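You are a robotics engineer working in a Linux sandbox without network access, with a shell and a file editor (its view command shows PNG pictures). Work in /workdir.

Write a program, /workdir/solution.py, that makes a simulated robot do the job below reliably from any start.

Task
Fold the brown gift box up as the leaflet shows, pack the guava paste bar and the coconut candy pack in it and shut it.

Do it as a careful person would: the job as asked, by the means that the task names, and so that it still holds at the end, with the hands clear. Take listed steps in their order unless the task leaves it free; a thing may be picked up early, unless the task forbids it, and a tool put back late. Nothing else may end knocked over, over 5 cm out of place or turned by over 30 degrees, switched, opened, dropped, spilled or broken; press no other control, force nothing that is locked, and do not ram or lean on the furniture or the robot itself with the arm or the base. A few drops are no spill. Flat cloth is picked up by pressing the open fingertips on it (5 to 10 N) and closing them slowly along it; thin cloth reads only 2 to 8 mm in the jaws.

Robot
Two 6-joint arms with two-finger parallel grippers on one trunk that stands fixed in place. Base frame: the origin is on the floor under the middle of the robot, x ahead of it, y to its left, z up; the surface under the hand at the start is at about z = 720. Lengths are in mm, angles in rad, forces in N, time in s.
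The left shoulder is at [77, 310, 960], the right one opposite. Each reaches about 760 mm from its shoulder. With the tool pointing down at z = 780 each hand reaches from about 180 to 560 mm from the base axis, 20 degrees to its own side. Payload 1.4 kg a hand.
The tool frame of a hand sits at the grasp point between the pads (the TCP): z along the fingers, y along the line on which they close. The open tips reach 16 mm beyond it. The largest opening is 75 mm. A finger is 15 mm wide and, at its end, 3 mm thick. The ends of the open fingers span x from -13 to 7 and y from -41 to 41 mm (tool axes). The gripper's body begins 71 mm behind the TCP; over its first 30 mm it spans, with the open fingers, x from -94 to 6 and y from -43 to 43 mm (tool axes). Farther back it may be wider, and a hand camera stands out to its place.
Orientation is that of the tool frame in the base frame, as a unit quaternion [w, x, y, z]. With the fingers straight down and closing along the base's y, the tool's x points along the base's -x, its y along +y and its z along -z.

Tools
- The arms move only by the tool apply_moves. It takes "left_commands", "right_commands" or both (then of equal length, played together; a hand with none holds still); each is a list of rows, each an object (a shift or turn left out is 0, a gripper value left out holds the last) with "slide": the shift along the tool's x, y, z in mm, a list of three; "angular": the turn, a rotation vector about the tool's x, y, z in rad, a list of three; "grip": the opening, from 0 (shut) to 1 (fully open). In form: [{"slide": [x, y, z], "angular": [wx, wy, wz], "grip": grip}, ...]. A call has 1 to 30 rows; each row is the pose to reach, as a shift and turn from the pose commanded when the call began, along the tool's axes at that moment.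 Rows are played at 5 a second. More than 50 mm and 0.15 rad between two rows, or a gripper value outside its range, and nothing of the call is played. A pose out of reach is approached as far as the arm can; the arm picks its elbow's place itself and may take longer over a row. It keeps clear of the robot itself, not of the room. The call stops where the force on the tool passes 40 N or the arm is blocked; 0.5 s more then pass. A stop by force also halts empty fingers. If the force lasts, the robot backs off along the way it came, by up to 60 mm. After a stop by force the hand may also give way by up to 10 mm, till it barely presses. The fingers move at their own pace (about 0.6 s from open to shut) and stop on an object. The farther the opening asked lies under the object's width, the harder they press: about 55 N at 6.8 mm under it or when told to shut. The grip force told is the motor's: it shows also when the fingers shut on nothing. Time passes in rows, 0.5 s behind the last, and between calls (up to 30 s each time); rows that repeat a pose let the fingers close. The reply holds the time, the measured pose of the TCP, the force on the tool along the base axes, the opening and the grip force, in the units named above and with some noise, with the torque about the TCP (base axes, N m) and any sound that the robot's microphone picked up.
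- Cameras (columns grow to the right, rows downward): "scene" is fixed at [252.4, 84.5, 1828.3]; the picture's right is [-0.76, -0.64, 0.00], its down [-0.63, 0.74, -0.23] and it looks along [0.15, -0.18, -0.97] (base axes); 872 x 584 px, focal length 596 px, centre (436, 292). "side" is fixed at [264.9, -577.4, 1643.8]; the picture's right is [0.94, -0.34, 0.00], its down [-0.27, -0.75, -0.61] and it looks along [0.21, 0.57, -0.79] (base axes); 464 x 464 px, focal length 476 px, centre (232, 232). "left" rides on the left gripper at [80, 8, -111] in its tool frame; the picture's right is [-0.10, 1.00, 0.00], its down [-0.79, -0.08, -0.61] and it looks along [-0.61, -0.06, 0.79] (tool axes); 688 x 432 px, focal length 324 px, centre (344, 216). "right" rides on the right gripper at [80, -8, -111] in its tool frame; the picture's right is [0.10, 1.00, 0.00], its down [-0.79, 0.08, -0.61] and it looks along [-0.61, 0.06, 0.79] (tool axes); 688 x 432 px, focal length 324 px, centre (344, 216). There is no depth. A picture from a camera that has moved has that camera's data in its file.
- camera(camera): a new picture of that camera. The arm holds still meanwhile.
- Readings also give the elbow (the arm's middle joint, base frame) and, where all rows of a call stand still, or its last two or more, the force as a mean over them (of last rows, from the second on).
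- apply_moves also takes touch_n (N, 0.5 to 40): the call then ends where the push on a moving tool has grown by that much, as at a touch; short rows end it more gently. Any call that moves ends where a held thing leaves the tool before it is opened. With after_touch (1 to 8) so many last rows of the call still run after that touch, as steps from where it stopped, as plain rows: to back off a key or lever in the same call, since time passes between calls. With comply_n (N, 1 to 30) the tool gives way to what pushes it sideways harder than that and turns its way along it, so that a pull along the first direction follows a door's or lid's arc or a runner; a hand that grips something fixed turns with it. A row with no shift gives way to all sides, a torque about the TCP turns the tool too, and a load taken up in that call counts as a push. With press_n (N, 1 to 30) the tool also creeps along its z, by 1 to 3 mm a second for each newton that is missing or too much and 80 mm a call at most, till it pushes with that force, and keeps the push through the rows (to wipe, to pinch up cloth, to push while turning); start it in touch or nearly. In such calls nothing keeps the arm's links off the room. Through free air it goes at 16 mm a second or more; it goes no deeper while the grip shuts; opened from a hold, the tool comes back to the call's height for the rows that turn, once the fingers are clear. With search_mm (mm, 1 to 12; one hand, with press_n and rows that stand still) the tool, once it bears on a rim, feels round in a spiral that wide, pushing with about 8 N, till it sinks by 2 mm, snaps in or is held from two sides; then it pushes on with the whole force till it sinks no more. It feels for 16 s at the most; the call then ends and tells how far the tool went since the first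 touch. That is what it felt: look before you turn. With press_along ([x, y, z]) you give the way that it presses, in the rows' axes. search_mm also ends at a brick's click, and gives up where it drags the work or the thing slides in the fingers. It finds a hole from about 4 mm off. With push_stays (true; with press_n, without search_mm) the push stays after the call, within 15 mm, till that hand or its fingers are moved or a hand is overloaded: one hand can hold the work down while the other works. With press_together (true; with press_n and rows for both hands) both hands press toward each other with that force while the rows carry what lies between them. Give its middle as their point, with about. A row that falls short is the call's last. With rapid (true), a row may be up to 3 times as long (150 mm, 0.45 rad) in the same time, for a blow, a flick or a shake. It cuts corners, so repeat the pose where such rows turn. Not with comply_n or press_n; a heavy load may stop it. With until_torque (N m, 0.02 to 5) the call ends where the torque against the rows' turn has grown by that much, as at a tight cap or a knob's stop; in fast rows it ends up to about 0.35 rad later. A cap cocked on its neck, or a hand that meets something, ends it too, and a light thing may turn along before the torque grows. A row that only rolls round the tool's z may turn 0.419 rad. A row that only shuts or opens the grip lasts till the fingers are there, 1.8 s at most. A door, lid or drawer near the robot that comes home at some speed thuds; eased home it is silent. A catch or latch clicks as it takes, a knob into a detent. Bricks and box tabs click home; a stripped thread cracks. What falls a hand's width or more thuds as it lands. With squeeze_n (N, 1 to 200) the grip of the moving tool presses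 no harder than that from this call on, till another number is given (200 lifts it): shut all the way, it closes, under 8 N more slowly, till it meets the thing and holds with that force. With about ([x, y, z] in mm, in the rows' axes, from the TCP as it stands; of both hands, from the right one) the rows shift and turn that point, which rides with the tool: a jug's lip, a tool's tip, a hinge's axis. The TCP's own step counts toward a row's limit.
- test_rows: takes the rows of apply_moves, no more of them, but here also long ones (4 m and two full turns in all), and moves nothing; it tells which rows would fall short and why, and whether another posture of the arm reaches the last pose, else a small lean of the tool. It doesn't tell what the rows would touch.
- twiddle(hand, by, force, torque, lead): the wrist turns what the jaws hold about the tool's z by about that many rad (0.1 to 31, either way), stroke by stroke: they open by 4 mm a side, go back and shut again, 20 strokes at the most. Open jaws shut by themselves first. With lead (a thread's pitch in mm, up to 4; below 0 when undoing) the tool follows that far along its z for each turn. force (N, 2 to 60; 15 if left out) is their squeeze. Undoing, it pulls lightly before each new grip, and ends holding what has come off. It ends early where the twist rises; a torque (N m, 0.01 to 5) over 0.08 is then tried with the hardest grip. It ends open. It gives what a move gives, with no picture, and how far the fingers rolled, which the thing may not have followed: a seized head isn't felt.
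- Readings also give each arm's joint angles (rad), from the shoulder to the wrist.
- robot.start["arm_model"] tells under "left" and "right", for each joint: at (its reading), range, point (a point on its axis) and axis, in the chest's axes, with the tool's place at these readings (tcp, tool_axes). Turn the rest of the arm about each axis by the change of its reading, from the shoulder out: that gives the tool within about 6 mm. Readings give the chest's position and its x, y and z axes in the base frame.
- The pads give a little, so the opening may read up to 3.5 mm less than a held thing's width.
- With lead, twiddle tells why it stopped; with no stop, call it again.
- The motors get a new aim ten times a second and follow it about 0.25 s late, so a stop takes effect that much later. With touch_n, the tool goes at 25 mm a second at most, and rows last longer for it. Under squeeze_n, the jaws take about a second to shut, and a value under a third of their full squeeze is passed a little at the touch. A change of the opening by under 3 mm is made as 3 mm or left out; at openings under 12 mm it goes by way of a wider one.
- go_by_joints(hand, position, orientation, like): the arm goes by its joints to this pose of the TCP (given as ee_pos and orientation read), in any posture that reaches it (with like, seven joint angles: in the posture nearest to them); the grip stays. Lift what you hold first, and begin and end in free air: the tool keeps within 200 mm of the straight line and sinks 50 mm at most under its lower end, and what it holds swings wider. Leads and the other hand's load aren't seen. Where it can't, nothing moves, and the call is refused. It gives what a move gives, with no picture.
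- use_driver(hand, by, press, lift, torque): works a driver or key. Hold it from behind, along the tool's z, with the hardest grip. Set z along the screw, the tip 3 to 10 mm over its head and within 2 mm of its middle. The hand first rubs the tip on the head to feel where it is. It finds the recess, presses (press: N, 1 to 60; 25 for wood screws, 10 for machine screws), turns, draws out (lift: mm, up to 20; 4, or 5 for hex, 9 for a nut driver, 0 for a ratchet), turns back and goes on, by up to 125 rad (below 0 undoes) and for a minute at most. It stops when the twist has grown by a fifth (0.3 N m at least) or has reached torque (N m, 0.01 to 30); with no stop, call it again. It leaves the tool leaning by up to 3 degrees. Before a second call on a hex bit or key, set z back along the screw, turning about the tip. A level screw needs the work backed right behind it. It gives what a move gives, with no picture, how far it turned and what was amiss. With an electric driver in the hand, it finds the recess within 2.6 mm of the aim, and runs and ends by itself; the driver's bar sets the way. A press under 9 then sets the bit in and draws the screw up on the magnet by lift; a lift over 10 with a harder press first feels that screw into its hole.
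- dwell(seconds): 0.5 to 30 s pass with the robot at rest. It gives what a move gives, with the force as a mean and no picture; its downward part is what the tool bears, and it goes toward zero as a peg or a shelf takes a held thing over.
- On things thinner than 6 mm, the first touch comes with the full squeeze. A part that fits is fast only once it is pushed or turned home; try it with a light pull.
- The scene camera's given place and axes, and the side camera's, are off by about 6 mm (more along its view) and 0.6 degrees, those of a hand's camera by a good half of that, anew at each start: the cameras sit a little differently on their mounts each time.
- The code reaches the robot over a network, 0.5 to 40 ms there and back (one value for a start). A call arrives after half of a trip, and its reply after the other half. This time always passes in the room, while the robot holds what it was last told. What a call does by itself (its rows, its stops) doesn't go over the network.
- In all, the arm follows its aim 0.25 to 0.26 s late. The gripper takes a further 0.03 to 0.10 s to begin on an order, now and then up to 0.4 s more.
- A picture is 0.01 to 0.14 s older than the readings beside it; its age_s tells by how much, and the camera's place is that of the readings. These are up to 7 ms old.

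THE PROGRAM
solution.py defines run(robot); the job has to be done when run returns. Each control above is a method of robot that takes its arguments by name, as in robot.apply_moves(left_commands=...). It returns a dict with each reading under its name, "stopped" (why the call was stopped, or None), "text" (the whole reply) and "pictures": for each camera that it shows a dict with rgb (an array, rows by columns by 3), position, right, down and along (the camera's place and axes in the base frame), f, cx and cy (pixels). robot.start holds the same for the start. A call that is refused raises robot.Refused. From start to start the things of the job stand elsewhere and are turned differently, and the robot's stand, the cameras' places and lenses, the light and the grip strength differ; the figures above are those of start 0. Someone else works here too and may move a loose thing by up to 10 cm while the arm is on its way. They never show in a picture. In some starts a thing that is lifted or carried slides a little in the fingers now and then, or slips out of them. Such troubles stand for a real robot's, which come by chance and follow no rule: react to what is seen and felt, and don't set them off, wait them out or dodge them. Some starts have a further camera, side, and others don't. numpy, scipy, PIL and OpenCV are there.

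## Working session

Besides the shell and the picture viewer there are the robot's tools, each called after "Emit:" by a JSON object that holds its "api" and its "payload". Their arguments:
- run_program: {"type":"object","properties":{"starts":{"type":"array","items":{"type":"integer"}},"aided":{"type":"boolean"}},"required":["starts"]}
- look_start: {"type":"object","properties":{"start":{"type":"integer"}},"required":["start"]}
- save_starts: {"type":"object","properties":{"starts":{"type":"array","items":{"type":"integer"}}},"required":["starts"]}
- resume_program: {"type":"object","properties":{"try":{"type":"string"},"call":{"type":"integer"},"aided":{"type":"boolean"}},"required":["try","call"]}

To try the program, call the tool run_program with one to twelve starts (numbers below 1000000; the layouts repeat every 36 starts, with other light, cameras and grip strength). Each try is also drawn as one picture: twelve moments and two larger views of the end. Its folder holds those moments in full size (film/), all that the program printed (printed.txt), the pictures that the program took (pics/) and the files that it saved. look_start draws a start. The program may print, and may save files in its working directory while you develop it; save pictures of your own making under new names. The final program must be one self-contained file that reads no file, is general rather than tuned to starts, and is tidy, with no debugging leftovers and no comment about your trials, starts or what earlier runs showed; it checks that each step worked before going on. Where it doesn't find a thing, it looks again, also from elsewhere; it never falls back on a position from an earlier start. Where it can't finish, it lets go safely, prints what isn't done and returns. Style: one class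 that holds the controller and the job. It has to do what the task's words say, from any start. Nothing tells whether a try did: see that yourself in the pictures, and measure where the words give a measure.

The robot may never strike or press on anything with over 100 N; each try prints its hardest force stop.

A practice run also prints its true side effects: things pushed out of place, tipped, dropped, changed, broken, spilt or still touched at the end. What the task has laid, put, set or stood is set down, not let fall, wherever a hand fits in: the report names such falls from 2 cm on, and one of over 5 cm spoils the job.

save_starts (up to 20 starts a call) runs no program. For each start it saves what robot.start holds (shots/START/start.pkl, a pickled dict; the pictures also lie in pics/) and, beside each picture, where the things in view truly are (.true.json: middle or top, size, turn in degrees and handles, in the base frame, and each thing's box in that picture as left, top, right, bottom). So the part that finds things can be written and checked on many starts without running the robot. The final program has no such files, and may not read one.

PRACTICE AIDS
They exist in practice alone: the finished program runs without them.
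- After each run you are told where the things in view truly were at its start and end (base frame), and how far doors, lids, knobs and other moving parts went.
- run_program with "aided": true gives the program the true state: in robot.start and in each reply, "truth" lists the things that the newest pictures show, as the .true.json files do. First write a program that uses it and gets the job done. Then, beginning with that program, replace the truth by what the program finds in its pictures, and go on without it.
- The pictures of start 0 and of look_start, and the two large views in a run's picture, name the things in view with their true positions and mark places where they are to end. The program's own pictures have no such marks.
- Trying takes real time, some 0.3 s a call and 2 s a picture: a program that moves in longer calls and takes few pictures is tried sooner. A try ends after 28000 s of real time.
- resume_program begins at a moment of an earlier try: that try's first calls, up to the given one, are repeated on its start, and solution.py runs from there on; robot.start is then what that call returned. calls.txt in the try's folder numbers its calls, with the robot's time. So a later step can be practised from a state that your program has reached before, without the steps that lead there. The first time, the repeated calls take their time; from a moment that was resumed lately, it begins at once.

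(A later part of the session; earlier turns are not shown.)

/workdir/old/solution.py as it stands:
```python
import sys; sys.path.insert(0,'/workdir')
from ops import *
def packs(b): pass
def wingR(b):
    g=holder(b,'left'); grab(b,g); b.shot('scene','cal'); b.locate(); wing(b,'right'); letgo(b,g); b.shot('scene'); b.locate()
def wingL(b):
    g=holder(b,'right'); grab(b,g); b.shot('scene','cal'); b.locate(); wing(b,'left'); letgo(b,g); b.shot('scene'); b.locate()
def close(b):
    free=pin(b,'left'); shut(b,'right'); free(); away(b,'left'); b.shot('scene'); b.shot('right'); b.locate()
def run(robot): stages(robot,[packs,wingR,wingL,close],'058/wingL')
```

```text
truly, at the end (base frame, mm): brown gift box middle [424.0, 0.0, 721.0], turned -88.0 degrees; guava paste bar middle [427.0, -2.0, 733.0], turned 91.0 degrees; brown gift box inside top [428.0, 0.0, 723.0], turned -88.0 degrees; coconut candy pack middle [427.0, 0.0, 752.0], turned -88.0 degrees; brown gift box right wall top middle [426.0, -85.0, 784.0], turned to 94.1 degrees (shut 90.0, open 0.0); brown gift box left wall top middle [421.0, 85.0, 784.0], turned to 94.4 degrees (shut 90.0, open 0.0); brown gift box right outer wall middle [426.0, -89.0, 753.0], turned to 89.6 degrees (shut 90.0, open 0.0); brown gift box right front ear middle [397.0, -86.0, 752.0], turned to 89.4 degrees (shut 90.0, open 0.0); brown gift box right inner wall middle [426.0, -81.0, 753.0], turned to 85.2 degrees (shut 90.0, open 0.0); brown gift box right lid wing middle [427.0, -75.0, 759.0], turned to 95.2 degrees (shut 90.0, open 0.0); brown gift box left outer wall middle [421.0, 88.0, 753.0], turned to 89.6 degrees (shut 90.0, open 0.0); brown gift box left front ear middle [392.0, 84.0, 752.0], turned to 89.4 degrees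 (shut 90.0, open 0.0); brown gift box right back ear middle [454.0, -84.0, 751.0], turned to 89.5 degrees (shut 90.0, open 0.0); brown gift box left inner wall middle [421.0, 81.0, 753.0], turned to 84.9 degrees (shut 90.0, open 0.0); brown gift box left lid wing middle [423.0, 75.0, 759.0], turned to 95.6 degrees (shut 90.0, open 0.0); brown gift box left back ear middle [450.0, 86.0, 751.0], turned to 89.5 degrees (shut 90.0, open 0.0)
truly, parts that move: brown gift box tuck flap turns from 90 (shut) to 0 (open) degrees: -0 at the start, -0 to 122.5 on the way, 88.1 at the end; brown gift box left wall top turns from 90 (shut) to 0 (open) degrees: -0 at the start, -0 to 99 on the way, 94.4 at the end; brown gift box lid turns from 90 (shut) to 0 (open) degrees: -0 at the start, -51.7 to 91.5 on the way, 91.4 at the end; brown gift box left inner wall turns from 90 (shut) to 0 (open) degrees: -0 at the start, -0 to 108.8 on the way, 84.9 at the end; brown gift box left outer wall turns from 90 (shut) to 0 (open) degrees: -0 at the start, -0 to 90.4 on the way, 89.6 at the end; brown gift box left lid wing turns from 90 (shut) to 0 (open) degrees: 0 at the start, -0.7 to 167.1 on the way, 95.6 at the end; brown gift box left back ear turns from 90 (shut) to 0 (open) degrees: 0 at the start, -75.1 to 151.3 on the way, 89.5 at the end; brown gift box left front ear turns from 90 (shut) to 0 (open) degrees: -0 at the start, -0 to 152.2 on the way, 89.4 at the end
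The box is folded, packed and shut.

start 152: the program ran to its end; ended at 934 s after 609 calls; force stops 1, the hardest at 40 N; side effects: none; picture: runs/100_start152/film.png
truly, at the start (base frame, mm): brown gift box middle [341.0, 104.0, 721.0], turned -110.0 degrees; guava paste bar middle [475.0, 416.0, 730.0], turned -172.0 degrees; brown gift box inside top [345.0, 102.0, 723.0], turned -110.0 degrees; coconut candy pack middle [473.0, -184.0, 729.0], turned -89.0 degrees; brown gift box right wall top middle [288.0, -42.0, 721.0], turned to -0.0 degrees (shut 90.0, open 0.0); brown gift box right inner wall middle [277.0, -74.0, 721.0], turned to -0.0 degrees (shut 90.0, open 0.0); brown gift box right outer wall middle [300.0, -9.0, 721.0], turned to -0.0 degrees (shut 90.0, open 0.0); brown gift box left inner wall middle [406.0, 281.0, 721.0], turned to -0.0 degrees (shut 90.0, open 0.0); brown gift box right back ear middle [381.0, -25.0, 721.0], turned to 0.0 degrees (shut 90.0, open 0.0); brown gift box left wall top middle [394.0, 249.0, 721.0], turned to -0.0 degrees (shut 90.0, open 0.0); brown gift box left outer wall middle [382.0, 216.0, 721.0], turned to -0.0 degrees (shut 90.0, open 0.0); brown gift box right front ear middle [228.0, 31.0, 721.0], turned to -0.0 degrees (shut 90.0, open 0.0); brown gift box right lid wing middle [461.0, -47.0, 721.0], turned to 0.0 degrees (shut 90.0, open 0.0); brown gift box left front ear middle [302.0, 233.0, 721.0], turned to -0.0 degrees (shut 90.0, open 0.0); brown gift box back wall middle [419.0, 75.0, 721.0], turned to -0.0 degrees (shut 90.0, open 0.0); brown gift box left back ear middle [455.0, 177.0, 721.0], turned to 0.0 degrees (shut 90.0, open 0.0)
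truly, at the end (base frame, mm): brown gift box middle [416.0, -1.0, 721.0], turned -91.0 degrees; guava paste bar middle [421.0, -1.0, 733.0], turned 89.0 degrees; brown gift box inside top [420.0, -1.0, 723.0], turned -91.0 degrees; coconut candy pack middle [422.0, -2.0, 752.0], turned 90.0 degrees; brown gift box left wall top middle [417.0, 84.0, 784.0], turned to 94.6 degrees (shut 90.0, open 0.0); brown gift box right wall top middle [415.0, -86.0, 784.0], turned to 94.5 degrees (shut 90.0, open 0.0); brown gift box left outer wall middle [417.0, 87.0, 753.0], turned to 89.6 degrees (shut 90.0, open 0.0); brown gift box left front ear middle [388.0, 84.0, 752.0], turned to 89.4 degrees (shut 90.0, open 0.0); brown gift box right outer wall middle [415.0, -90.0, 753.0], turned to 89.6 degrees (shut 90.0, open 0.0); brown gift box right front ear middle [385.0, -86.0, 752.0], turned to 89.4 degrees (shut 90.0, open 0.0); brown gift box left inner wall middle [417.0, 80.0, 753.0], turned to 84.7 degrees (shut 90.0, open 0.0); brown gift box left lid wing middle [418.0, 74.0, 759.0], turned to 94.6 degrees (shut 90.0, open 0.0); brown gift box right inner wall middle [415.0, -83.0, 753.0], turned to 84.8 degrees (shut 90.0, open 0.0); brown gift box left back ear middle [445.0, 84.0, 751.0], turned to 89.5 degrees (shut 90.0, open 0.0); brown gift box right lid wing middle [416.0, -76.0, 759.0], turned to 95.1 degrees (shut 90.0, open 0.0); brown gift box right back ear middle [443.0, -87.0, 751.0], turned to 89.5 degrees (shut 90.0, open 0.0)
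truly, parts that move: brown gift box right wall top turns from 90 (shut) to 0 (open) degrees: -0 at the start, -0.1 to 98.2 on the way, 94.5 at the end; brown gift box right inner wall turns from 90 (shut) to 0 (open) degrees: -0 at the start, -0.1 to 109.7 on the way, 84.8 at the end; brown gift box right outer wall turns from 90 (shut) to 0 (open) degrees: -0 at the start, -0 to 90.4 on the way, 89.6 at the end; brown gift box left inner wall turns from 90 (shut) to 0 (open) degrees: -0 at the start, -0 to 109.6 on the way, 84.7 at the end; brown gift box right back ear turns from 90 (shut) to 0 (open) degrees: 0 at the start, -71.5 to 139.7 on the way, 89.5 at the end; brown gift box left wall top turns from 90 (shut) to 0 (open) degrees: -0 at the start, -0.1 to 99.5 on the way, 94.6 at the end; brown gift box left outer wall turns from 90 (shut) to 0 (open) degrees: -0 at the start, -0.1 to 90.4 on the way, 89.6 at the end; brown gift box right front ear turns from 90 (shut) to 0 (open) degrees: -0 at the start, -0 to 152 on the way, 89.4 at the end
Trying again to turn the blank: a move was stopped: stopped in row 14 (right hand): the force on the tool passed its limit at 40 N (the readings are from after the stop); the commanded pose is now the measured one.
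The box is folded, packed and shut.

start 153: the program ran to its end; ended at 883 s after 581 calls; force stops 0; side effects: none; picture: runs/100_start153/film.png
truly, at the start (base frame, mm): brown gift box middle [420.0, 13.0, 721.0], turned -90.0 degrees; guava paste bar middle [476.0, 371.0, 730.0], turned -117.0 degrees; brown gift box inside top [424.0, 13.0, 723.0], turned -90.0 degrees; coconut candy pack middle [514.0, -255.0, 729.0], turned -34.0 degrees; brown gift box left front ear middle [338.0, 120.0, 721.0], turned to -0.0 degrees (shut 90.0, open 0.0); brown gift box left wall top middle [419.0, 168.0, 721.0], turned to -0.0 degrees (shut 90.0, open 0.0); brown gift box left outer wall middle [419.0, 133.0, 721.0], turned to -0.0 degrees (shut 90.0, open 0.0); brown gift box left inner wall middle [419.0, 202.0, 721.0], turned to -0.0 degrees (shut 90.0, open 0.0); brown gift box front wall middle [337.0, 13.0, 721.0], turned to 0.0 degrees (shut 90.0, open 0.0); brown gift box left back ear middle [501.0, 121.0, 721.0], turned to 0.0 degrees (shut 90.0, open 0.0); brown gift box back wall middle [503.0, 14.0, 721.0], turned to -0.0 degrees (shut 90.0, open 0.0); brown gift box right front ear middle [339.0, -95.0, 721.0], turned to -0.0 degrees (shut 90.0, open 0.0); brown gift box left lid wing middle [584.0, 115.0, 721.0], turned to 0.0 degrees (shut 90.0, open 0.0); brown gift box right outer wall middle [421.0, -107.0, 721.0], turned to -0.0 degrees (shut 90.0, open 0.0); brown gift box right inner wall middle [422.0, -176.0, 721.0], turned to -0.0 degrees (shut 90.0, open 0.0); brown gift box lid middle [585.0, 14.0, 721.0], turned to -0.0 degrees (shut 90.0, open 0.0)
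truly, at the end (base frame, mm): brown gift box middle [441.0, 0.0, 721.0], turned -86.0 degrees; guava paste bar middle [446.0, -2.0, 733.0], turned 94.0 degrees; brown gift box inside top [445.0, 1.0, 723.0], turned -86.0 degrees; coconut candy pack middle [446.0, 0.0, 752.0], turned 93.0 degrees; brown gift box left wall top middle [436.0, 86.0, 784.0], turned to 94.7 degrees (shut 90.0, open 0.0); brown gift box right wall top middle [446.0, -85.0, 784.0], turned to 94.5 degrees (shut 90.0, open 0.0); brown gift box left outer wall middle [436.0, 89.0, 753.0], turned to 89.6 degrees (shut 90.0, open 0.0); brown gift box left front ear middle [407.0, 84.0, 752.0], turned to 89.4 degrees (shut 90.0, open 0.0); brown gift box right outer wall middle [446.0, -88.0, 753.0], turned to 89.6 degrees (shut 90.0, open 0.0); brown gift box left inner wall middle [436.0, 82.0, 753.0], turned to 84.6 degrees (shut 90.0, open 0.0); brown gift box left lid wing middle [438.0, 75.0, 759.0], turned to 94.8 degrees (shut 90.0, open 0.0); brown gift box left back ear middle [464.0, 87.0, 751.0], turned to 89.5 degrees (shut 90.0, open 0.0); brown gift box right inner wall middle [446.0, -81.0, 753.0], turned to 84.9 degrees (shut 90.0, open 0.0); brown gift box right lid wing middle [447.0, -73.0, 759.0], turned to 97.7 degrees (shut 90.0, open 0.0); brown gift box right back ear middle [474.0, -83.0, 751.0], turned to 89.5 degrees (shut 90.0, open 0.0); brown gift box lid middle [441.0, 0.0, 782.0], turned to 91.5 degrees (shut 90.0, open 0.0)
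truly, parts that move: brown gift box left front ear turns from 90 (shut) to 0 (open) degrees: -0 at the start, -0 to 150.5 on the way, 89.4 at the end; brown gift box left wall top turns from 90 (shut) to 0 (open) degrees: -0 at the start, -0 to 99.4 on the way, 94.7 at the end; brown gift box left outer wall turns from 90 (shut) to 0 (open) degrees: -0 at the start, -0 to 90.4 on the way, 89.6 at the end; brown gift box left inner wall turns from 90 (shut) to 0 (open) degrees: -0 at the start, -0 to 109.5 on the way, 84.6 at the end; brown gift box front wall turns from 90 (shut) to 0 (open) degrees: 0 at the start, 0 to 91.2 on the way, 89.2 at the end; brown gift box left back ear turns from 90 (shut) to 0 (open) degrees: 0 at the start, -30.5 to 150.5 on the way, 89.5 at the end; brown gift box back wall turns from 90 (shut) to 0 (open) degrees: -0 at the start, -0 to 147.7 on the way, 91.1 at the end; brown gift box right front ear turns from 90 (shut) to 0 (open) degrees: -0 at the start, -0 to 155.9 on the way, 89.5 at the end
The box is folded, packed and shut.

start 155: the program ran to its end; ended at 889 s after 592 calls; force stops 0; side effects: none; picture: runs/100_start155/film.png
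truly, at the start (base frame, mm): brown gift box middle [538.0, -18.0, 721.0], turned 112.0 degrees; guava paste bar middle [601.0, 280.0, 730.0], turned -177.0 degrees; brown gift box inside top [534.0, -20.0, 723.0], turned 112.0 degrees; coconut candy pack middle [459.0, -357.0, 729.0], turned -118.0 degrees; brown gift box left lid wing middle [422.0, -172.0, 721.0], turned to 0.0 degrees (shut 90.0, open 0.0); brown gift box tuck flap middle [313.0, -108.0, 721.0], turned to -0.0 degrees (shut 90.0, open 0.0); brown gift box lid middle [385.0, -79.0, 721.0], turned to -0.0 degrees (shut 90.0, open 0.0); brown gift box left back ear middle [501.0, -148.0, 721.0], turned to 0.0 degrees (shut 90.0, open 0.0); brown gift box back wall middle [460.0, -49.0, 721.0], turned to -0.0 degrees (shut 90.0, open 0.0); brown gift box right lid wing middle [348.0, 14.0, 721.0], turned to 0.0 degrees (shut 90.0, open 0.0); brown gift box left outer wall middle [582.0, -130.0, 721.0], turned to -0.0 degrees (shut 90.0, open 0.0); brown gift box left wall top middle [595.0, -162.0, 721.0], turned to -0.0 degrees (shut 90.0, open 0.0); brown gift box right back ear middle [422.0, 52.0, 721.0], turned to 0.0 degrees (shut 90.0, open 0.0); brown gift box left inner wall middle [607.0, -194.0, 721.0], turned to -0.0 degrees (shut 90.0, open 0.0); brown gift box right outer wall middle [493.0, 93.0, 721.0], turned to -0.0 degrees (shut 90.0, open 0.0); brown gift box left front ear middle [653.0, -88.0, 721.0], turned to -0.0 degrees (shut 90.0, open 0.0)
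truly, at the end (base frame, mm): brown gift box middle [417.0, 4.0, 721.0], turned -90.0 degrees; guava paste bar middle [425.0, 2.0, 733.0], turned 90.0 degrees; brown gift box inside top [421.0, 4.0, 723.0], turned -90.0 degrees; coconut candy pack middle [421.0, 6.0, 752.0], turned -91.0 degrees; brown gift box right wall top middle [416.0, -81.0, 784.0], turned to 94.5 degrees (shut 90.0, open 0.0); brown gift box left wall top middle [418.0, 89.0, 784.0], turned to 94.8 degrees (shut 90.0, open 0.0); brown gift box right outer wall middle [416.0, -85.0, 753.0], turned to 89.6 degrees (shut 90.0, open 0.0); brown gift box right front ear middle [387.0, -81.0, 752.0], turned to 89.4 degrees (shut 90.0, open 0.0); brown gift box left outer wall middle [418.0, 92.0, 753.0], turned to 89.6 degrees (shut 90.0, open 0.0); brown gift box left front ear middle [389.0, 89.0, 752.0], turned to 89.4 degrees (shut 90.0, open 0.0); brown gift box right inner wall middle [416.0, -77.0, 753.0], turned to 84.8 degrees (shut 90.0, open 0.0); brown gift box right lid wing middle [418.0, -71.0, 759.0], turned to 94.7 degrees (shut 90.0, open 0.0); brown gift box right back ear middle [445.0, -81.0, 751.0], turned to 89.5 degrees (shut 90.0, open 0.0); brown gift box left inner wall middle [418.0, 85.0, 753.0], turned to 84.5 degrees (shut 90.0, open 0.0); brown gift box left lid wing middle [419.0, 80.0, 759.0], turned to 92.9 degrees (shut 90.0, open 0.0); brown gift box left back ear middle [446.0, 89.0, 751.0], turned to 89.5 degrees (shut 90.0, open 0.0)
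truly, parts that move: brown gift box left lid wing turns from 90 (shut) to 0 (open) degrees: 0 at the start, -1.6 to 163.2 on the way, 92.9 at the end; brown gift box tuck flap turns from 90 (shut) to 0 (open) degrees: -0 at the start, -0 to 120 on the way, 88.1 at the end; brown gift box lid turns from 90 (shut) to 0 (open) degrees: -0 at the start, -52 to 91.5 on the way, 91.4 at the end; brown gift box left back ear turns from 90 (shut) to 0 (open) degrees: 0 at the start, -71.3 to 143.8 on the way, 89.5 at the end; brown gift box back wall turns from 90 (shut) to 0 (open) degrees: -0 at the start, -0 to 159.1 on the way, 90.8 at the end; brown gift box right lid wing turns from 90 (shut) to 0 (open) degrees: 0 at the start, 0 to 167.1 on the way, 94.7 at the end; brown gift box left outer wall turns from 90 (shut) to 0 (open) degrees: -0 at the start, -0 to 90.4 on the way, 89.6 at the end; brown gift box left wall top turns from 90 (shut) to 0 (open) degrees: -0 at the start, -0 to 99.5 on the way, 94.8 at the end
The box is folded, packed and shut.

start 156: the program ran to its end; ended at 832 s after 544 calls; force stops 0; side effects: none; picture: runs/100_start156/film.png
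truly, at the start (base frame, mm): brown gift box middle [411.0, -109.0, 721.0], turned -58.0 degrees; guava paste bar middle [376.0, 254.0, 730.0], turned -146.0 degrees; brown gift box inside top [415.0, -107.0, 723.0], turned -58.0 degrees; coconut candy pack middle [384.0, -468.0, 729.0], turned 151.0 degrees; brown gift box left inner wall middle [312.0, 51.0, 721.0], turned to -0.0 degrees (shut 90.0, open 0.0); brown gift box left wall top middle [330.0, 22.0, 721.0], turned to -0.0 degrees (shut 90.0, open 0.0); brown gift box left front ear middle [285.0, -61.0, 721.0], turned to -0.0 degrees (shut 90.0, open 0.0); brown gift box left outer wall middle [348.0, -7.0, 721.0], turned to -0.0 degrees (shut 90.0, open 0.0); brown gift box right front ear middle [399.0, -244.0, 721.0], turned to -0.0 degrees (shut 90.0, open 0.0); brown gift box right inner wall middle [511.0, -270.0, 721.0], turned to -0.0 degrees (shut 90.0, open 0.0); brown gift box right wall top middle [493.0, -241.0, 721.0], turned to -0.0 degrees (shut 90.0, open 0.0); brown gift box left back ear middle [424.0, 25.0, 721.0], turned to 0.0 degrees (shut 90.0, open 0.0); brown gift box right outer wall middle [475.0, -211.0, 721.0], turned to -0.0 degrees (shut 90.0, open 0.0); brown gift box front wall middle [341.0, -153.0, 721.0], turned to 0.0 degrees (shut 90.0, open 0.0); brown gift box back wall middle [482.0, -65.0, 721.0], turned to -0.0 degrees (shut 90.0, open 0.0); brown gift box left lid wing middle [498.0, 62.0, 721.0], turned to 0.0 degrees (shut 90.0, open 0.0)
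truly, at the end (base frame, mm): brown gift box middle [425.0, 8.0, 721.0], turned -89.0 degrees; guava paste bar middle [429.0, 10.0, 733.0], turned -89.0 degrees; brown gift box inside top [429.0, 8.0, 723.0], turned -89.0 degrees; coconut candy pack middle [431.0, 7.0, 752.0], turned -88.0 degrees; brown gift box left wall top middle [424.0, 93.0, 784.0], turned to 94.8 degrees (shut 90.0, open 0.0); brown gift box right wall top middle [427.0, -77.0, 784.0], turned to 94.4 degrees (shut 90.0, open 0.0); brown gift box left outer wall middle [423.0, 97.0, 753.0], turned to 89.6 degrees (shut 90.0, open 0.0); brown gift box left front ear middle [394.0, 93.0, 752.0], turned to 89.4 degrees (shut 90.0, open 0.0); brown gift box left inner wall middle [424.0, 90.0, 753.0], turned to 84.5 degrees (shut 90.0, open 0.0); brown gift box left lid wing middle [425.0, 83.0, 759.0], turned to 95.2 degrees (shut 90.0, open 0.0); brown gift box right outer wall middle [427.0, -80.0, 753.0], turned to 89.6 degrees (shut 90.0, open 0.0); brown gift box right front ear middle [398.0, -77.0, 752.0], turned to 89.4 degrees (shut 90.0, open 0.0); brown gift box left back ear middle [452.0, 94.0, 751.0], turned to 89.5 degrees (shut 90.0, open 0.0); brown gift box right inner wall middle [427.0, -73.0, 753.0], turned to 84.9 degrees (shut 90.0, open 0.0); brown gift box right lid wing middle [429.0, -67.0, 759.0], turned to 94.8 degrees (shut 90.0, open 0.0); brown gift box right back ear middle [456.0, -76.0, 751.0], turned to 89.5 degrees (shut 90.0, open 0.0)
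truly, parts that move: brown gift box left inner wall turns from 90 (shut) to 0 (open) degrees: -0 at the start, -0 to 109.2 on the way, 84.5 at the end; brown gift box left wall top turns from 90 (shut) to 0 (open) degrees: -0 at the start, -0.1 to 99.2 on the way, 94.8 at the end; brown gift box left front ear turns from 90 (shut) to 0 (open) degrees: -0 at the start, -0 to 152.2 on the way, 89.4 at the end; brown gift box left outer wall turns from 90 (shut) to 0 (open) degrees: -0 at the start, -0 to 90.4 on the way, 89.6 at the end; brown gift box right front ear turns from 90 (shut) to 0 (open) degrees: -0 at the start, -0 to 155.3 on the way, 89.4 at the end; brown gift box right inner wall turns from 90 (shut) to 0 (open) degrees: -0 at the start, -0 to 109.5 on the way, 84.9 at the end; brown gift box right wall top turns from 90 (shut) to 0 (open) degrees: -0 at the start, -0 to 98.1 on the way, 94.4 at the end; brown gift box left back ear turns from 90 (shut) to 0 (open) degrees: 0 at the start, -74.8 to 147.1 on the way, 89.5 at the end
The box is folded, packed and shut.

start 157: the program ran to its end; ended at 848 s after 564 calls; force stops 0; side effects: none; picture: runs/100_start157/film.png
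truly, at the start (base frame, mm): brown gift box middle [460.0, -82.0, 721.0], turned -102.0 degrees; guava paste bar middle [586.0, 258.0, 730.0], turned 75.0 degrees; brown gift box inside top [464.0, -83.0, 723.0], turned -102.0 degrees; coconut candy pack middle [532.0, -399.0, 729.0], turned -174.0 degrees; brown gift box right inner wall middle [421.0, -267.0, 721.0], turned to -0.0 degrees (shut 90.0, open 0.0); brown gift box right wall top middle [428.0, -234.0, 721.0], turned to -0.0 degrees (shut 90.0, open 0.0); brown gift box right outer wall middle [435.0, -200.0, 721.0], turned to -0.0 degrees (shut 90.0, open 0.0); brown gift box right front ear middle [358.0, -171.0, 721.0], turned to -0.0 degrees (shut 90.0, open 0.0)
truly, at the end (base frame, mm): brown gift box middle [428.0, -2.0, 721.0], turned -92.0 degrees; guava paste bar middle [433.0, -6.0, 733.0], turned -91.0 degrees; brown gift box inside top [432.0, -3.0, 723.0], turned -92.0 degrees; coconut candy pack middle [433.0, -4.0, 752.0], turned -92.0 degrees; brown gift box right wall top middle [425.0, -88.0, 784.0], turned to 94.5 degrees (shut 90.0, open 0.0); brown gift box left wall top middle [430.0, 83.0, 784.0], turned to 94.8 degrees (shut 90.0, open 0.0); brown gift box right outer wall middle [425.0, -91.0, 753.0], turned to 89.6 degrees (shut 90.0, open 0.0); brown gift box right front ear middle [396.0, -87.0, 752.0], turned to 89.4 degrees (shut 90.0, open 0.0); brown gift box right inner wall middle [425.0, -84.0, 753.0], turned to 84.8 degrees (shut 90.0, open 0.0); brown gift box left front ear middle [401.0, 83.0, 752.0], turned to 89.4 degrees (shut 90.0, open 0.0); brown gift box left outer wall middle [430.0, 86.0, 753.0], turned to 89.6 degrees (shut 90.0, open 0.0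); brown gift box right lid wing middle [427.0, -78.0, 759.0], turned to 93.6 degrees (shut 90.0, open 0.0); brown gift box right back ear middle [453.0, -88.0, 751.0], turned to 89.5 degrees (shut 90.0, open 0.0); brown gift box left inner wall middle [430.0, 79.0, 753.0], turned to 84.6 degrees (shut 90.0, open 0.0); brown gift box left lid wing middle [431.0, 71.0, 759.0], turned to 97.7 degrees (shut 90.0, open 0.0); brown gift box left back ear middle [458.0, 82.0, 751.0], turned to 89.5 degrees (shut 90.0, open 0.0)
truly, parts that move: brown gift box right inner wall turns from 90 (shut) to 0 (open) degrees: -0 at the start, -0 to 109.5 on the way, 84.8 at the end; brown gift box right wall top turns from 90 (shut) to 0 (open) degrees: -0 at the start, -0 to 98 on the way, 94.5 at the end; brown gift box right outer wall turns from 90 (shut) to 0 (open) degrees: -0 at the start, -0 to 90.4 on the way, 89.6 at the end; brown gift box right front ear turns from 90 (shut) to 0 (open) degrees: -0 at the start, -0 to 153.3 on the way, 89.4 at the end; brown gift box right back ear turns from 90 (shut) to 0 (open) degrees: 0 at the start, -72.2 to 148.4 on the way, 89.5 at the end; brown gift box front wall turns from 90 (shut) to 0 (open) degrees: 0 at the start, 0 to 91.2 on the way, 89.2 at the end; brown gift box left front ear turns from 90 (shut) to 0 (open) degrees: -0 at the start, -0 to 153.7 on the way, 89.4 at the end; brown gift box left outer wall turns from 90 (shut) to 0 (open) degrees: -0 at the start, -0 to 90.4 on the way, 89.6 at the end
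The box is folded, packed and shut.

start 158: the program ran to its end; ended at 933 s after 621 calls; force stops 0; side effects: none; picture: runs/100_start158/film.png
truly, at the start (base frame, mm): brown gift box middle [491.0, -11.0, 721.0], turned 86.0 degrees; guava paste bar middle [557.0, 351.0, 730.0], turned 137.0 degrees; brown gift box inside top [487.0, -11.0, 723.0], turned 86.0 degrees; coconut candy pack middle [457.0, -265.0, 729.0], turned -21.0 degrees; brown gift box right lid wing middle [335.0, 101.0, 721.0], turned to 0.0 degrees (shut 90.0, open 0.0); brown gift box right back ear middle [418.0, 102.0, 721.0], turned to 0.0 degrees (shut 90.0, open 0.0); brown gift box right outer wall middle [500.0, 108.0, 721.0], turned to -0.0 degrees (shut 90.0, open 0.0); brown gift box right wall top middle [503.0, 143.0, 721.0], turned to -0.0 degrees (shut 90.0, open 0.0); brown gift box lid middle [327.0, 1.0, 721.0], turned to -0.0 degrees (shut 90.0, open 0.0); brown gift box right inner wall middle [505.0, 177.0, 721.0], turned to -0.0 degrees (shut 90.0, open 0.0); brown gift box back wall middle [408.0, -5.0, 721.0], turned to -0.0 degrees (shut 90.0, open 0.0); brown gift box tuck flap middle [249.0, 7.0, 721.0], turned to -0.0 degrees (shut 90.0, open 0.0); brown gift box right front ear middle [580.0, 89.0, 721.0], turned to -0.0 degrees (shut 90.0, open 0.0); brown gift box left lid wing middle [319.0, -98.0, 721.0], turned to 0.0 degrees (shut 90.0, open 0.0); brown gift box left back ear middle [401.0, -112.0, 721.0], turned to 0.0 degrees (shut 90.0, open 0.0); brown gift box front wall middle [573.0, -18.0, 721.0], turned to 0.0 degrees (shut 90.0, open 0.0)
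truly, at the end (base frame, mm): brown gift box middle [425.0, 2.0, 721.0], turned -90.0 degrees; guava paste bar middle [430.0, 0.0, 733.0], turned 90.0 degrees; brown gift box inside top [429.0, 2.0, 723.0], turned -90.0 degrees; coconut candy pack middle [431.0, 4.0, 752.0], turned 90.0 degrees; brown gift box right wall top middle [426.0, -83.0, 784.0], turned to 94.6 degrees (shut 90.0, open 0.0); brown gift box left wall top middle [424.0, 87.0, 784.0], turned to 94.6 degrees (shut 90.0, open 0.0); brown gift box right outer wall middle [426.0, -86.0, 753.0], turned to 89.6 degrees (shut 90.0, open 0.0); brown gift box right front ear middle [396.0, -83.0, 752.0], turned to 89.4 degrees (shut 90.0, open 0.0); brown gift box left front ear middle [395.0, 87.0, 752.0], turned to 89.4 degrees (shut 90.0, open 0.0); brown gift box left outer wall middle [424.0, 91.0, 753.0], turned to 89.6 degrees (shut 90.0, open 0.0); brown gift box right inner wall middle [426.0, -79.0, 753.0], turned to 84.7 degrees (shut 90.0, open 0.0); brown gift box right lid wing middle [427.0, -71.0, 759.0], turned to 98.5 degrees (shut 90.0, open 0.0); brown gift box right back ear middle [454.0, -83.0, 751.0], turned to 89.5 degrees (shut 90.0, open 0.0); brown gift box left inner wall middle [424.0, 84.0, 753.0], turned to 84.8 degrees (shut 90.0, open 0.0); brown gift box left lid wing middle [426.0, 76.0, 759.0], turned to 96.7 degrees (shut 90.0, open 0.0); brown gift box left back ear middle [453.0, 87.0, 751.0], turned to 89.5 degrees (shut 90.0, open 0.0)
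truly, parts that move: brown gift box right lid wing turns from 90 (shut) to 0 (open) degrees: 0 at the start, -2 to 170.5 on the way, 98.5 at the end; brown gift box right back ear turns from 90 (shut) to 0 (open) degrees: 0 at the start, -73 to 145 on the way, 89.5 at the end; brown gift box right outer wall turns from 90 (shut) to 0 (open) degrees: -0 at the start, -0 to 90.4 on the way, 89.6 at the end; brown gift box right wall top turns from 90 (shut) to 0 (open) degrees: -0 at the start, -0 to 98.1 on the way, 94.6 at the end; brown gift box lid turns from 90 (shut) to 0 (open) degrees: -0 at the start, -53 to 91.5 on the way, 91.4 at the end; brown gift box right inner wall turns from 90 (shut) to 0 (open) degrees: -0 at the start, -0 to 108.3 on the way, 84.7 at the end; brown gift box back wall turns from 90 (shut) to 0 (open) degrees: -0 at the start, -0 to 159.6 on the way, 91 at the end; brown gift box tuck flap turns from 90 (shut) to 0 (open) degrees: -0 at the start, -0 to 115.5 on the way, 88.1 at the end
Trying again to pack the guava paste bar: the guava paste bar does not lie within reach.
The box is folded, packed and shut.

start 159: the program ran to its end; ended at 844 s after 569 calls; force stops 0; side effects: none; picture: runs/100_start159/film.png
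truly, at the start (base frame, mm): brown gift box middle [361.0, -76.0, 721.0], turned -96.0 degrees; guava paste bar middle [310.0, 324.0, 730.0], turned -55.0 degrees; brown gift box inside top [365.0, -77.0, 723.0], turned -96.0 degrees; coconut candy pack middle [317.0, -425.0, 729.0], turned -29.0 degrees; brown gift box right wall top middle [343.0, -230.0, 721.0], turned to -0.0 degrees (shut 90.0, open 0.0); brown gift box right outer wall middle [347.0, -195.0, 721.0], turned to -0.0 degrees (shut 90.0, open 0.0); brown gift box right inner wall middle [340.0, -264.0, 721.0], turned to -0.0 degrees (shut 90.0, open 0.0); brown gift box right front ear middle [268.0, -174.0, 721.0], turned to -0.0 degrees (shut 90.0, open 0.0); brown gift box right back ear middle [430.0, -192.0, 721.0], turned to 0.0 degrees (shut 90.0, open 0.0); brown gift box front wall middle [279.0, -67.0, 721.0], turned to 0.0 degrees (shut 90.0, open 0.0); brown gift box back wall middle [443.0, -85.0, 721.0], turned to -0.0 degrees (shut 90.0, open 0.0); brown gift box right lid wing middle [513.0, -194.0, 721.0], turned to 0.0 degrees (shut 90.0, open 0.0); brown gift box lid middle [524.0, -95.0, 721.0], turned to -0.0 degrees (shut 90.0, open 0.0); brown gift box left front ear middle [292.0, 40.0, 721.0], turned to -0.0 degrees (shut 90.0, open 0.0); brown gift box left outer wall middle [374.0, 43.0, 721.0], turned to -0.0 degrees (shut 90.0, open 0.0); brown gift box left back ear middle [454.0, 22.0, 721.0], turned to 0.0 degrees (shut 90.0, open 0.0)
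truly, at the end (base frame, mm): brown gift box middle [418.0, -2.0, 721.0], turned -94.0 degrees; guava paste bar middle [421.0, -8.0, 733.0], turned -93.0 degrees; brown gift box inside top [422.0, -3.0, 723.0], turned -94.0 degrees; coconut candy pack middle [423.0, 0.0, 752.0], turned 87.0 degrees; brown gift box right wall top middle [412.0, -87.0, 784.0], turned to 94.6 degrees (shut 90.0, open 0.0); brown gift box left wall top middle [424.0, 83.0, 784.0], turned to 94.7 degrees (shut 90.0, open 0.0); brown gift box right outer wall middle [412.0, -91.0, 753.0], turned to 89.6 degrees (shut 90.0, open 0.0); brown gift box right front ear middle [383.0, -85.0, 752.0], turned to 89.4 degrees (shut 90.0, open 0.0); brown gift box right inner wall middle [413.0, -83.0, 753.0], turned to 84.8 degrees (shut 90.0, open 0.0); brown gift box right back ear middle [441.0, -89.0, 751.0], turned to 89.5 degrees (shut 90.0, open 0.0); brown gift box right lid wing middle [415.0, -77.0, 759.0], turned to 96.3 degrees (shut 90.0, open 0.0); brown gift box left front ear middle [395.0, 85.0, 752.0], turned to 89.4 degrees (shut 90.0, open 0.0); brown gift box left outer wall middle [424.0, 86.0, 753.0], turned to 89.6 degrees (shut 90.0, open 0.0); brown gift box left inner wall middle [424.0, 79.0, 753.0], turned to 84.6 degrees (shut 90.0, open 0.0); brown gift box left lid wing middle [425.0, 72.0, 759.0], turned to 96.8 degrees (shut 90.0, open 0.0); brown gift box left back ear middle [452.0, 81.0, 751.0], turned to 89.5 degrees (shut 90.0, open 0.0)
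truly, parts that move: brown gift box right wall top turns from 90 (shut) to 0 (open) degrees: -0 at the start, -0 to 99.6 on the way, 94.6 at the end; brown gift box right outer wall turns from 90 (shut) to 0 (open) degrees: -0 at the start, -0 to 90.4 on the way, 89.6 at the end; brown gift box right inner wall turns from 90 (shut) to 0 (open) degrees: -0 at the start, -0 to 109.8 on the way, 84.8 at the end; brown gift box right front ear turns from 90 (shut) to 0 (open) degrees: -0 at the start, -0 to 153.3 on the way, 89.4 at the end; brown gift box right back ear turns from 90 (shut) to 0 (open) degrees: 0 at the start, -73.1 to 151.9 on the way, 89.5 at the end; brown gift box front wall turns from 90 (shut) to 0 (open) degrees: 0 at the start, 0 to 91.2 on the way, 89.2 at the end; brown gift box back wall turns from 90 (shut) to 0 (open) degrees: -0 at the start, -0 to 159.6 on the way, 91.2 at the end; brown gift box right lid wing turns from 90 (shut) to 0 (open) degrees: 0 at the start, 0 to 167.8 on the way, 96.3 at the end
The box is folded, packed and shut.

start 160: the program ran to its end; ended at 860 s after 575 calls; force stops 0; side effects: none; picture: runs/100_start160/film.png
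truly, at the start (base frame, mm): brown gift box middle [438.0, -108.0, 721.0], turned 117.0 degrees; guava paste bar middle [298.0, 153.0, 730.0], turned -145.0 degrees; brown gift box inside top [435.0, -110.0, 723.0], turned 117.0 degrees; coconut candy pack middle [382.0, -383.0, 729.0], turned -144.0 degrees; brown gift box left lid wing middle [336.0, -271.0, 721.0], turned to 0.0 degrees (shut 90.0, open 0.0); brown gift box left back ear middle [414.0, -241.0, 721.0], turned to 0.0 degrees (shut 90.0, open 0.0); brown gift box right inner wall middle [353.0, 61.0, 721.0], turned to -0.0 degrees (shut 90.0, open 0.0); brown gift box right back ear middle [317.0, -48.0, 721.0], turned to 0.0 degrees (shut 90.0, open 0.0); brown gift box right wall top middle [369.0, 30.0, 721.0], turned to -0.0 degrees (shut 90.0, open 0.0); brown gift box right outer wall middle [384.0, -1.0, 721.0], turned to -0.0 degrees (shut 90.0, open 0.0); brown gift box right lid wing middle [246.0, -92.0, 721.0], turned to 0.0 degrees (shut 90.0, open 0.0); brown gift box left inner wall middle [523.0, -277.0, 721.0], turned to -0.0 degrees (shut 90.0, open 0.0); brown gift box left wall top middle [508.0, -246.0, 721.0], turned to -0.0 degrees (shut 90.0, open 0.0); brown gift box lid middle [291.0, -182.0, 721.0], turned to -0.0 degrees (shut 90.0, open 0.0); brown gift box left outer wall middle [492.0, -215.0, 721.0], turned to -0.0 degrees (shut 90.0, open 0.0); brown gift box tuck flap middle [222.0, -217.0, 721.0], turned to -0.0 degrees (shut 90.0, open 0.0)
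truly, at the end (base frame, mm): brown gift box middle [432.0, 1.0, 721.0], turned -88.0 degrees; guava paste bar middle [432.0, -1.0, 733.0], turned -89.0 degrees; brown gift box inside top [436.0, 1.0, 723.0], turned -88.0 degrees; coconut candy pack middle [434.0, 0.0, 752.0], turned -89.0 degrees; brown gift box right wall top middle [435.0, -84.0, 784.0], turned to 94.5 degrees (shut 90.0, open 0.0); brown gift box left wall top middle [429.0, 86.0, 784.0], turned to 94.7 degrees (shut 90.0, open 0.0); brown gift box right front ear middle [406.0, -85.0, 752.0], turned to 89.5 degrees (shut 90.0, open 0.0); brown gift box right outer wall middle [435.0, -87.0, 753.0], turned to 89.6 degrees (shut 90.0, open 0.0); brown gift box right inner wall middle [435.0, -80.0, 753.0], turned to 84.8 degrees (shut 90.0, open 0.0); brown gift box left outer wall middle [429.0, 90.0, 753.0], turned to 89.6 degrees (shut 90.0, open 0.0); brown gift box left front ear middle [400.0, 85.0, 752.0], turned to 89.4 degrees (shut 90.0, open 0.0); brown gift box right lid wing middle [436.0, -73.0, 759.0], turned to 97.7 degrees (shut 90.0, open 0.0); brown gift box right back ear middle [463.0, -83.0, 751.0], turned to 89.5 degrees (shut 90.0, open 0.0); brown gift box left inner wall middle [430.0, 83.0, 753.0], turned to 84.6 degrees (shut 90.0, open 0.0); brown gift box left lid wing middle [431.0, 75.0, 759.0], turned to 98.3 degrees (shut 90.0, open 0.0); brown gift box left back ear middle [458.0, 87.0, 751.0], turned to 89.5 degrees (shut 90.0, open 0.0)
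truly, parts that move: brown gift box left lid wing turns from 90 (shut) to 0 (open) degrees: 0 at the start, -1.7 to 169 on the way, 98.3 at the end; brown gift box left back ear turns from 90 (shut) to 0 (open) degrees: 0 at the start, -70.9 to 141.9 on the way, 89.5 at the end; brown gift box right inner wall turns from 90 (shut) to 0 (open) degrees: -0 at the start, -0 to 108.9 on the way, 84.8 at the end; brown gift box right back ear turns from 90 (shut) to 0 (open) degrees: 0 at the start, -70.9 to 150 on the way, 89.5 at the end; brown gift box right wall top turns from 90 (shut) to 0 (open) degrees: -0 at the start, -0 to 99.2 on the way, 94.5 at the end; brown gift box right outer wall turns from 90 (shut) to 0 (open) degrees: -0 at the start, -0 to 90.4 on the way, 89.6 at the end; brown gift box right lid wing turns from 90 (shut) to 0 (open) degrees: 0 at the start, -0.5 to 168.6 on the way, 97.7 at the end; brown gift box left inner wall turns from 90 (shut) to 0 (open) degrees: -0 at the start, -0 to 109.8 on the way, 84.6 at the end
The box is folded, packed and shut.

start 165: the program ran to its end; ended at 977 s after 644 calls; force stops 0; side effects: none; picture: runs/100_start165/film.png
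truly, at the start (base frame, mm): brown gift box middle [387.0, 41.0, 721.0], turned -41.0 degrees; guava paste bar middle [318.0, 367.0, 730.0], turned -14.0 degrees; brown gift box inside top [389.0, 44.0, 723.0], turned -41.0 degrees; coconut candy pack middle [508.0, -234.0, 729.0], turned 44.0 degrees; brown gift box front wall middle [332.0, -21.0, 721.0], turned to 0.0 degrees (shut 90.0, open 0.0); brown gift box right front ear middle [413.0, -91.0, 721.0], turned to -0.0 degrees (shut 90.0, open 0.0); brown gift box left front ear middle [252.0, 51.0, 721.0], turned to -0.0 degrees (shut 90.0, open 0.0); brown gift box right outer wall middle [477.0, -38.0, 721.0], turned to -0.0 degrees (shut 90.0, open 0.0); brown gift box right wall top middle [503.0, -61.0, 721.0], turned to -0.0 degrees (shut 90.0, open 0.0); brown gift box right inner wall middle [528.0, -84.0, 721.0], turned to -0.0 degrees (shut 90.0, open 0.0); brown gift box left outer wall middle [297.0, 121.0, 721.0], turned to -0.0 degrees (shut 90.0, open 0.0); brown gift box left back ear middle [360.0, 173.0, 721.0], turned to 0.0 degrees (shut 90.0, open 0.0); brown gift box back wall middle [442.0, 104.0, 721.0], turned to -0.0 degrees (shut 90.0, open 0.0); brown gift box left inner wall middle [245.0, 166.0, 721.0], turned to -0.0 degrees (shut 90.0, open 0.0); brown gift box left wall top middle [270.0, 144.0, 721.0], turned to -0.0 degrees (shut 90.0, open 0.0); brown gift box right back ear middle [521.0, 31.0, 721.0], turned to 0.0 degrees (shut 90.0, open 0.0)
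truly, at the end (base frame, mm): brown gift box middle [423.0, 3.0, 721.0], turned -90.0 degrees; guava paste bar middle [420.0, 21.0, 733.0], turned -93.0 degrees; brown gift box inside top [427.0, 3.0, 723.0], turned -90.0 degrees; coconut candy pack middle [426.0, 6.0, 752.0], turned 89.0 degrees; brown gift box right wall top middle [423.0, -82.0, 784.0], turned to 94.3 degrees (shut 90.0, open 0.0); brown gift box left wall top middle [423.0, 88.0, 784.0], turned to 94.2 degrees (shut 90.0, open 0.0); brown gift box right outer wall middle [423.0, -86.0, 753.0], turned to 89.6 degrees (shut 90.0, open 0.0); brown gift box right lid wing middle [421.0, -71.0, 774.0], turned to 97.7 degrees (shut 90.0, open 0.0); brown gift box left lid wing middle [421.0, 79.0, 774.0], turned to 93.4 degrees (shut 90.0, open 0.0); brown gift box right front ear middle [394.0, -82.0, 752.0], turned to 89.4 degrees (shut 90.0, open 0.0); brown gift box left outer wall middle [423.0, 91.0, 753.0], turned to 89.6 degrees (shut 90.0, open 0.0); brown gift box left front ear middle [394.0, 88.0, 752.0], turned to 89.4 degrees (shut 90.0, open 0.0); brown gift box right inner wall middle [423.0, -78.0, 753.0], turned to 85.0 degrees (shut 90.0, open 0.0); brown gift box left inner wall middle [423.0, 84.0, 753.0], turned to 85.1 degrees (shut 90.0, open 0.0); brown gift box right back ear middle [452.0, -82.0, 752.0], turned to 89.4 degrees (shut 90.0, open 0.0); brown gift box left back ear middle [452.0, 88.0, 752.0], turned to 89.4 degrees (shut 90.0, open 0.0)
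truly, parts that move: brown gift box front wall turns from 90 (shut) to 0 (open) degrees: 0 at the start, 0 to 91.2 on the way, 89 at the end; brown gift box right front ear turns from 90 (shut) to 0 (open) degrees: -0 at the start, -0 to 155.8 on the way, 89.4 at the end; brown gift box left front ear turns from 90 (shut) to 0 (open) degrees: -0 at the start, -0 to 150.4 on the way, 89.4 at the end; brown gift box right outer wall turns from 90 (shut) to 0 (open) degrees: -0 at the start, -0 to 90.4 on the way, 89.6 at the end; brown gift box right wall top turns from 90 (shut) to 0 (open) degrees: -0 at the start, -0 to 99.5 on the way, 94.3 at the end; brown gift box right inner wall turns from 90 (shut) to 0 (open) degrees: -0 at the start, -0 to 109.2 on the way, 85 at the end; brown gift box left outer wall turns from 90 (shut) to 0 (open) degrees: -0 at the start, -0 to 90.4 on the way, 89.6 at the end; brown gift box left back ear turns from 90 (shut) to 0 (open) degrees: 0 at the start, -74 to 148 on the way, 89.4 at the end
Not done: could not shut the lid.
```

```bash
cd /workdir && cp solution.py old/solution_100.py && cp -r src old/src_100 && ls runs/100_start165 runs/100_start165/film && tail -95 runs/100_start165/calls.txt | awk '{printf "%s:%s:%s ",$1,$2,$4}'; echo; ls runs/100_start165/pics | grep png | tail -40 | xargs
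```

```text
runs/100_start165:
calls.txt
film
film.png
pics
printed.txt
solution.py

runs/100_start165/film:
00_0s.png
01_114s.png
02_303s.png
03_412s.png
04_579s.png
05_665s.png
06_737s.png
07_808s.png
08_861s.png
09_927s.png
10_957s.png
11_977s.png
550:826.5:apply_moves 551:827.4:apply_moves 552:828.4:apply_moves 553:829.3:apply_moves 554:830.2:apply_moves 555:831.2:apply_moves 556:832.1:apply_moves 557:833.0:apply_moves 558:834.0:apply_moves 559:834.9:apply_moves 560:836.3:apply_moves 561:837.2:apply_moves 562:838.4:apply_moves 563:841.9:dwell 564:845.2:apply_moves 565:848.4:apply_moves 566:848.4:camera 567:848.5:camera 568:851.2:apply_moves 569:853.5:apply_moves 570:857.1:apply_moves 571:857.1:camera 572:857.2:camera 573:861.1:apply_moves 574:861.1:camera 575:861.2:camera 576:862.8:apply_moves 577:863.8:apply_moves 578:865.5:apply_moves 579:869.5:apply_moves 580:869.5:camera 581:869.6:camera 582:871.5:apply_moves 583:872.9:apply_moves 584:874.2:apply_moves 585:875.5:apply_moves 586:876.6:apply_moves 587:877.8:apply_moves 588:879.1:apply_moves 589:880.0:apply_moves 590:881.0:apply_moves 591:881.9:apply_moves 592:882.8:apply_moves 593:883.8:apply_moves 594:884.9:apply_moves 595:886.0:apply_moves 596:888.2:apply_moves 597:889.1:apply_moves 598:890.0:apply_moves 599:892.2:apply_moves 600:895.7:dwell 601:899.6:apply_moves 602:903.3:apply_moves 603:903.3:camera 604:903.4:camera 605:903.4:camera 606:910.0:apply_moves 607:910.0:camera 608:910.1:camera 609:912.4:apply_moves 610:913.3:apply_moves 611:915.5:apply_moves 612:919.0:dwell 613:922.9:apply_moves 614:926.5:apply_moves 615:926.5:camera 616:926.6:camera 617:926.7:camera 618:933.4:apply_moves 619:933.4:camera 620:933.6:camera 621:935.9:apply_moves 622:936.8:apply_moves 623:938.9:apply_moves 624:942.5:dwell 625:946.4:apply_moves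 626:950.0:apply_moves 627:950.0:camera 628:950.1:camera 629:950.1:camera 630:956.8:apply_moves 631:956.8:camera 632:957.0:camera 633:959.3:apply_moves 634:960.2:apply_moves 635:962.4:apply_moves 636:965.9:dwell 637:969.8:apply_moves 638:973.4:apply_moves 639:973.4:camera 640:973.5:camera 641:973.6:camera 642:976.8:camera 643:977.0:camera 644:977.0:camera 
548_right.png 566_scene.png 567_right.png 571_scene.png 572_left.png 574_scene.png 575_right.png 581_scene.png 582_left.png 584_scene.png 585_left.png 603_scene.png 604_left.png 608_scene.png 609_right.png 611_scene.png 612_left.png 617_scene.png 618_right.png 640_scene.png 641_left.png 642_right.png 644_scene.png 645_right.png 652_scene.png 653_left.png 654_right.png 656_scene.png 657_right.png 664_scene.png 665_left.png 666_right.png 668_scene.png 669_right.png 676_scene.png 677_left.png 678_right.png 679_scene.png 680_left.png 681_right.png
```

View /workdir/runs/100_start165/film.png

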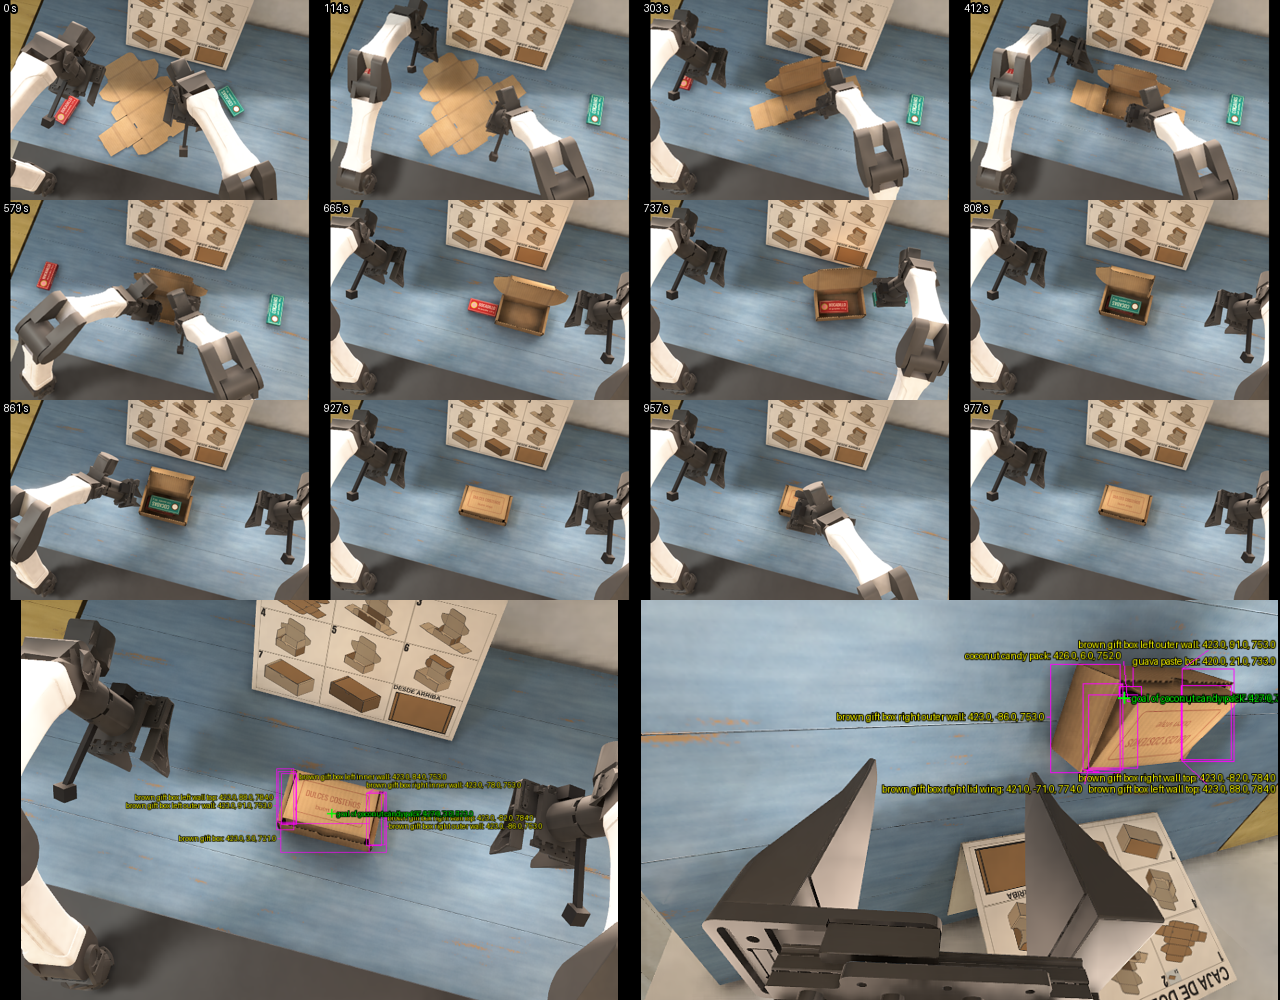

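```bash
cd /workdir && ls runs/100_start165/pics | grep png | awk -F_ '$1>=440 && $1<=545' | xargs; sed -n 420,500p runs/100_start165/calls.txt | awk '{printf "%s:%s:%s ",$1,$2,substr($4,1,3)}'
```

```text
440_scene.png 441_right.png 445_scene.png 446_left.png 448_left.png 451_left.png 457_scene.png 458_left.png 468_scene.png 469_left.png 471_left.png 474_left.png 486_scene.png 488_left.png 491_left.png 497_scene.png 498_left.png 508_scene.png 509_left.png 511_right.png 514_right.png 520_scene.png 521_right.png 531_scene.png 532_right.png 534_scene.png 535_left.png 544_scene.png 545_right.png
420:648.7:cam 421:648.8:cam 422:651.6:app 423:652.3:app 424:653.6:app 425:655.1:app 426:656.1:app 427:657.0:app 428:659.0:app 429:660.5:app 430:664.6:app 431:664.6:cam 432:664.7:cam 433:668.6:app 434:668.6:cam 435:669.8:app 436:670.8:app 437:670.8:cam 438:672.0:app 439:672.9:app 440:676.6:app 441:677.6:app 442:681.4:app 443:682.1:app 444:683.0:app 445:683.9:app 446:685.7:app 447:686.8:app 448:689.0:app 449:689.0:cam 450:691.1:app 451:691.1:cam 452:692.6:app 453:693.5:app 454:693.5:cam 455:694.7:app 456:695.6:app 457:699.4:app 458:700.3:app 459:704.8:app 460:704.9:cam 461:704.9:cam 462:707.7:app 463:708.4:app 464:709.5:app 465:711.1:app 466:712.0:app 467:712.7:app 468:714.3:app 469:715.8:app 470:719.9:app 471:719.9:cam 472:720.0:cam 473:722.1:app 474:722.1:cam 475:723.5:app 476:724.4:app 477:724.5:cam 478:725.7:app 479:726.6:app 480:730.3:app 481:731.2:app 482:736.6:app 483:736.6:cam 484:736.7:cam 485:739.5:app 486:740.2:app 487:741.5:app 488:742.7:app 489:743.6:app 490:744.4:app 491:745.9:app 492:747.2:app 493:751.2:app 494:751.2:cam 495:751.3:cam 496:754.8:app 497:754.8:cam 498:754.9:cam 499:756.2:app 500:757.4:app 
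```

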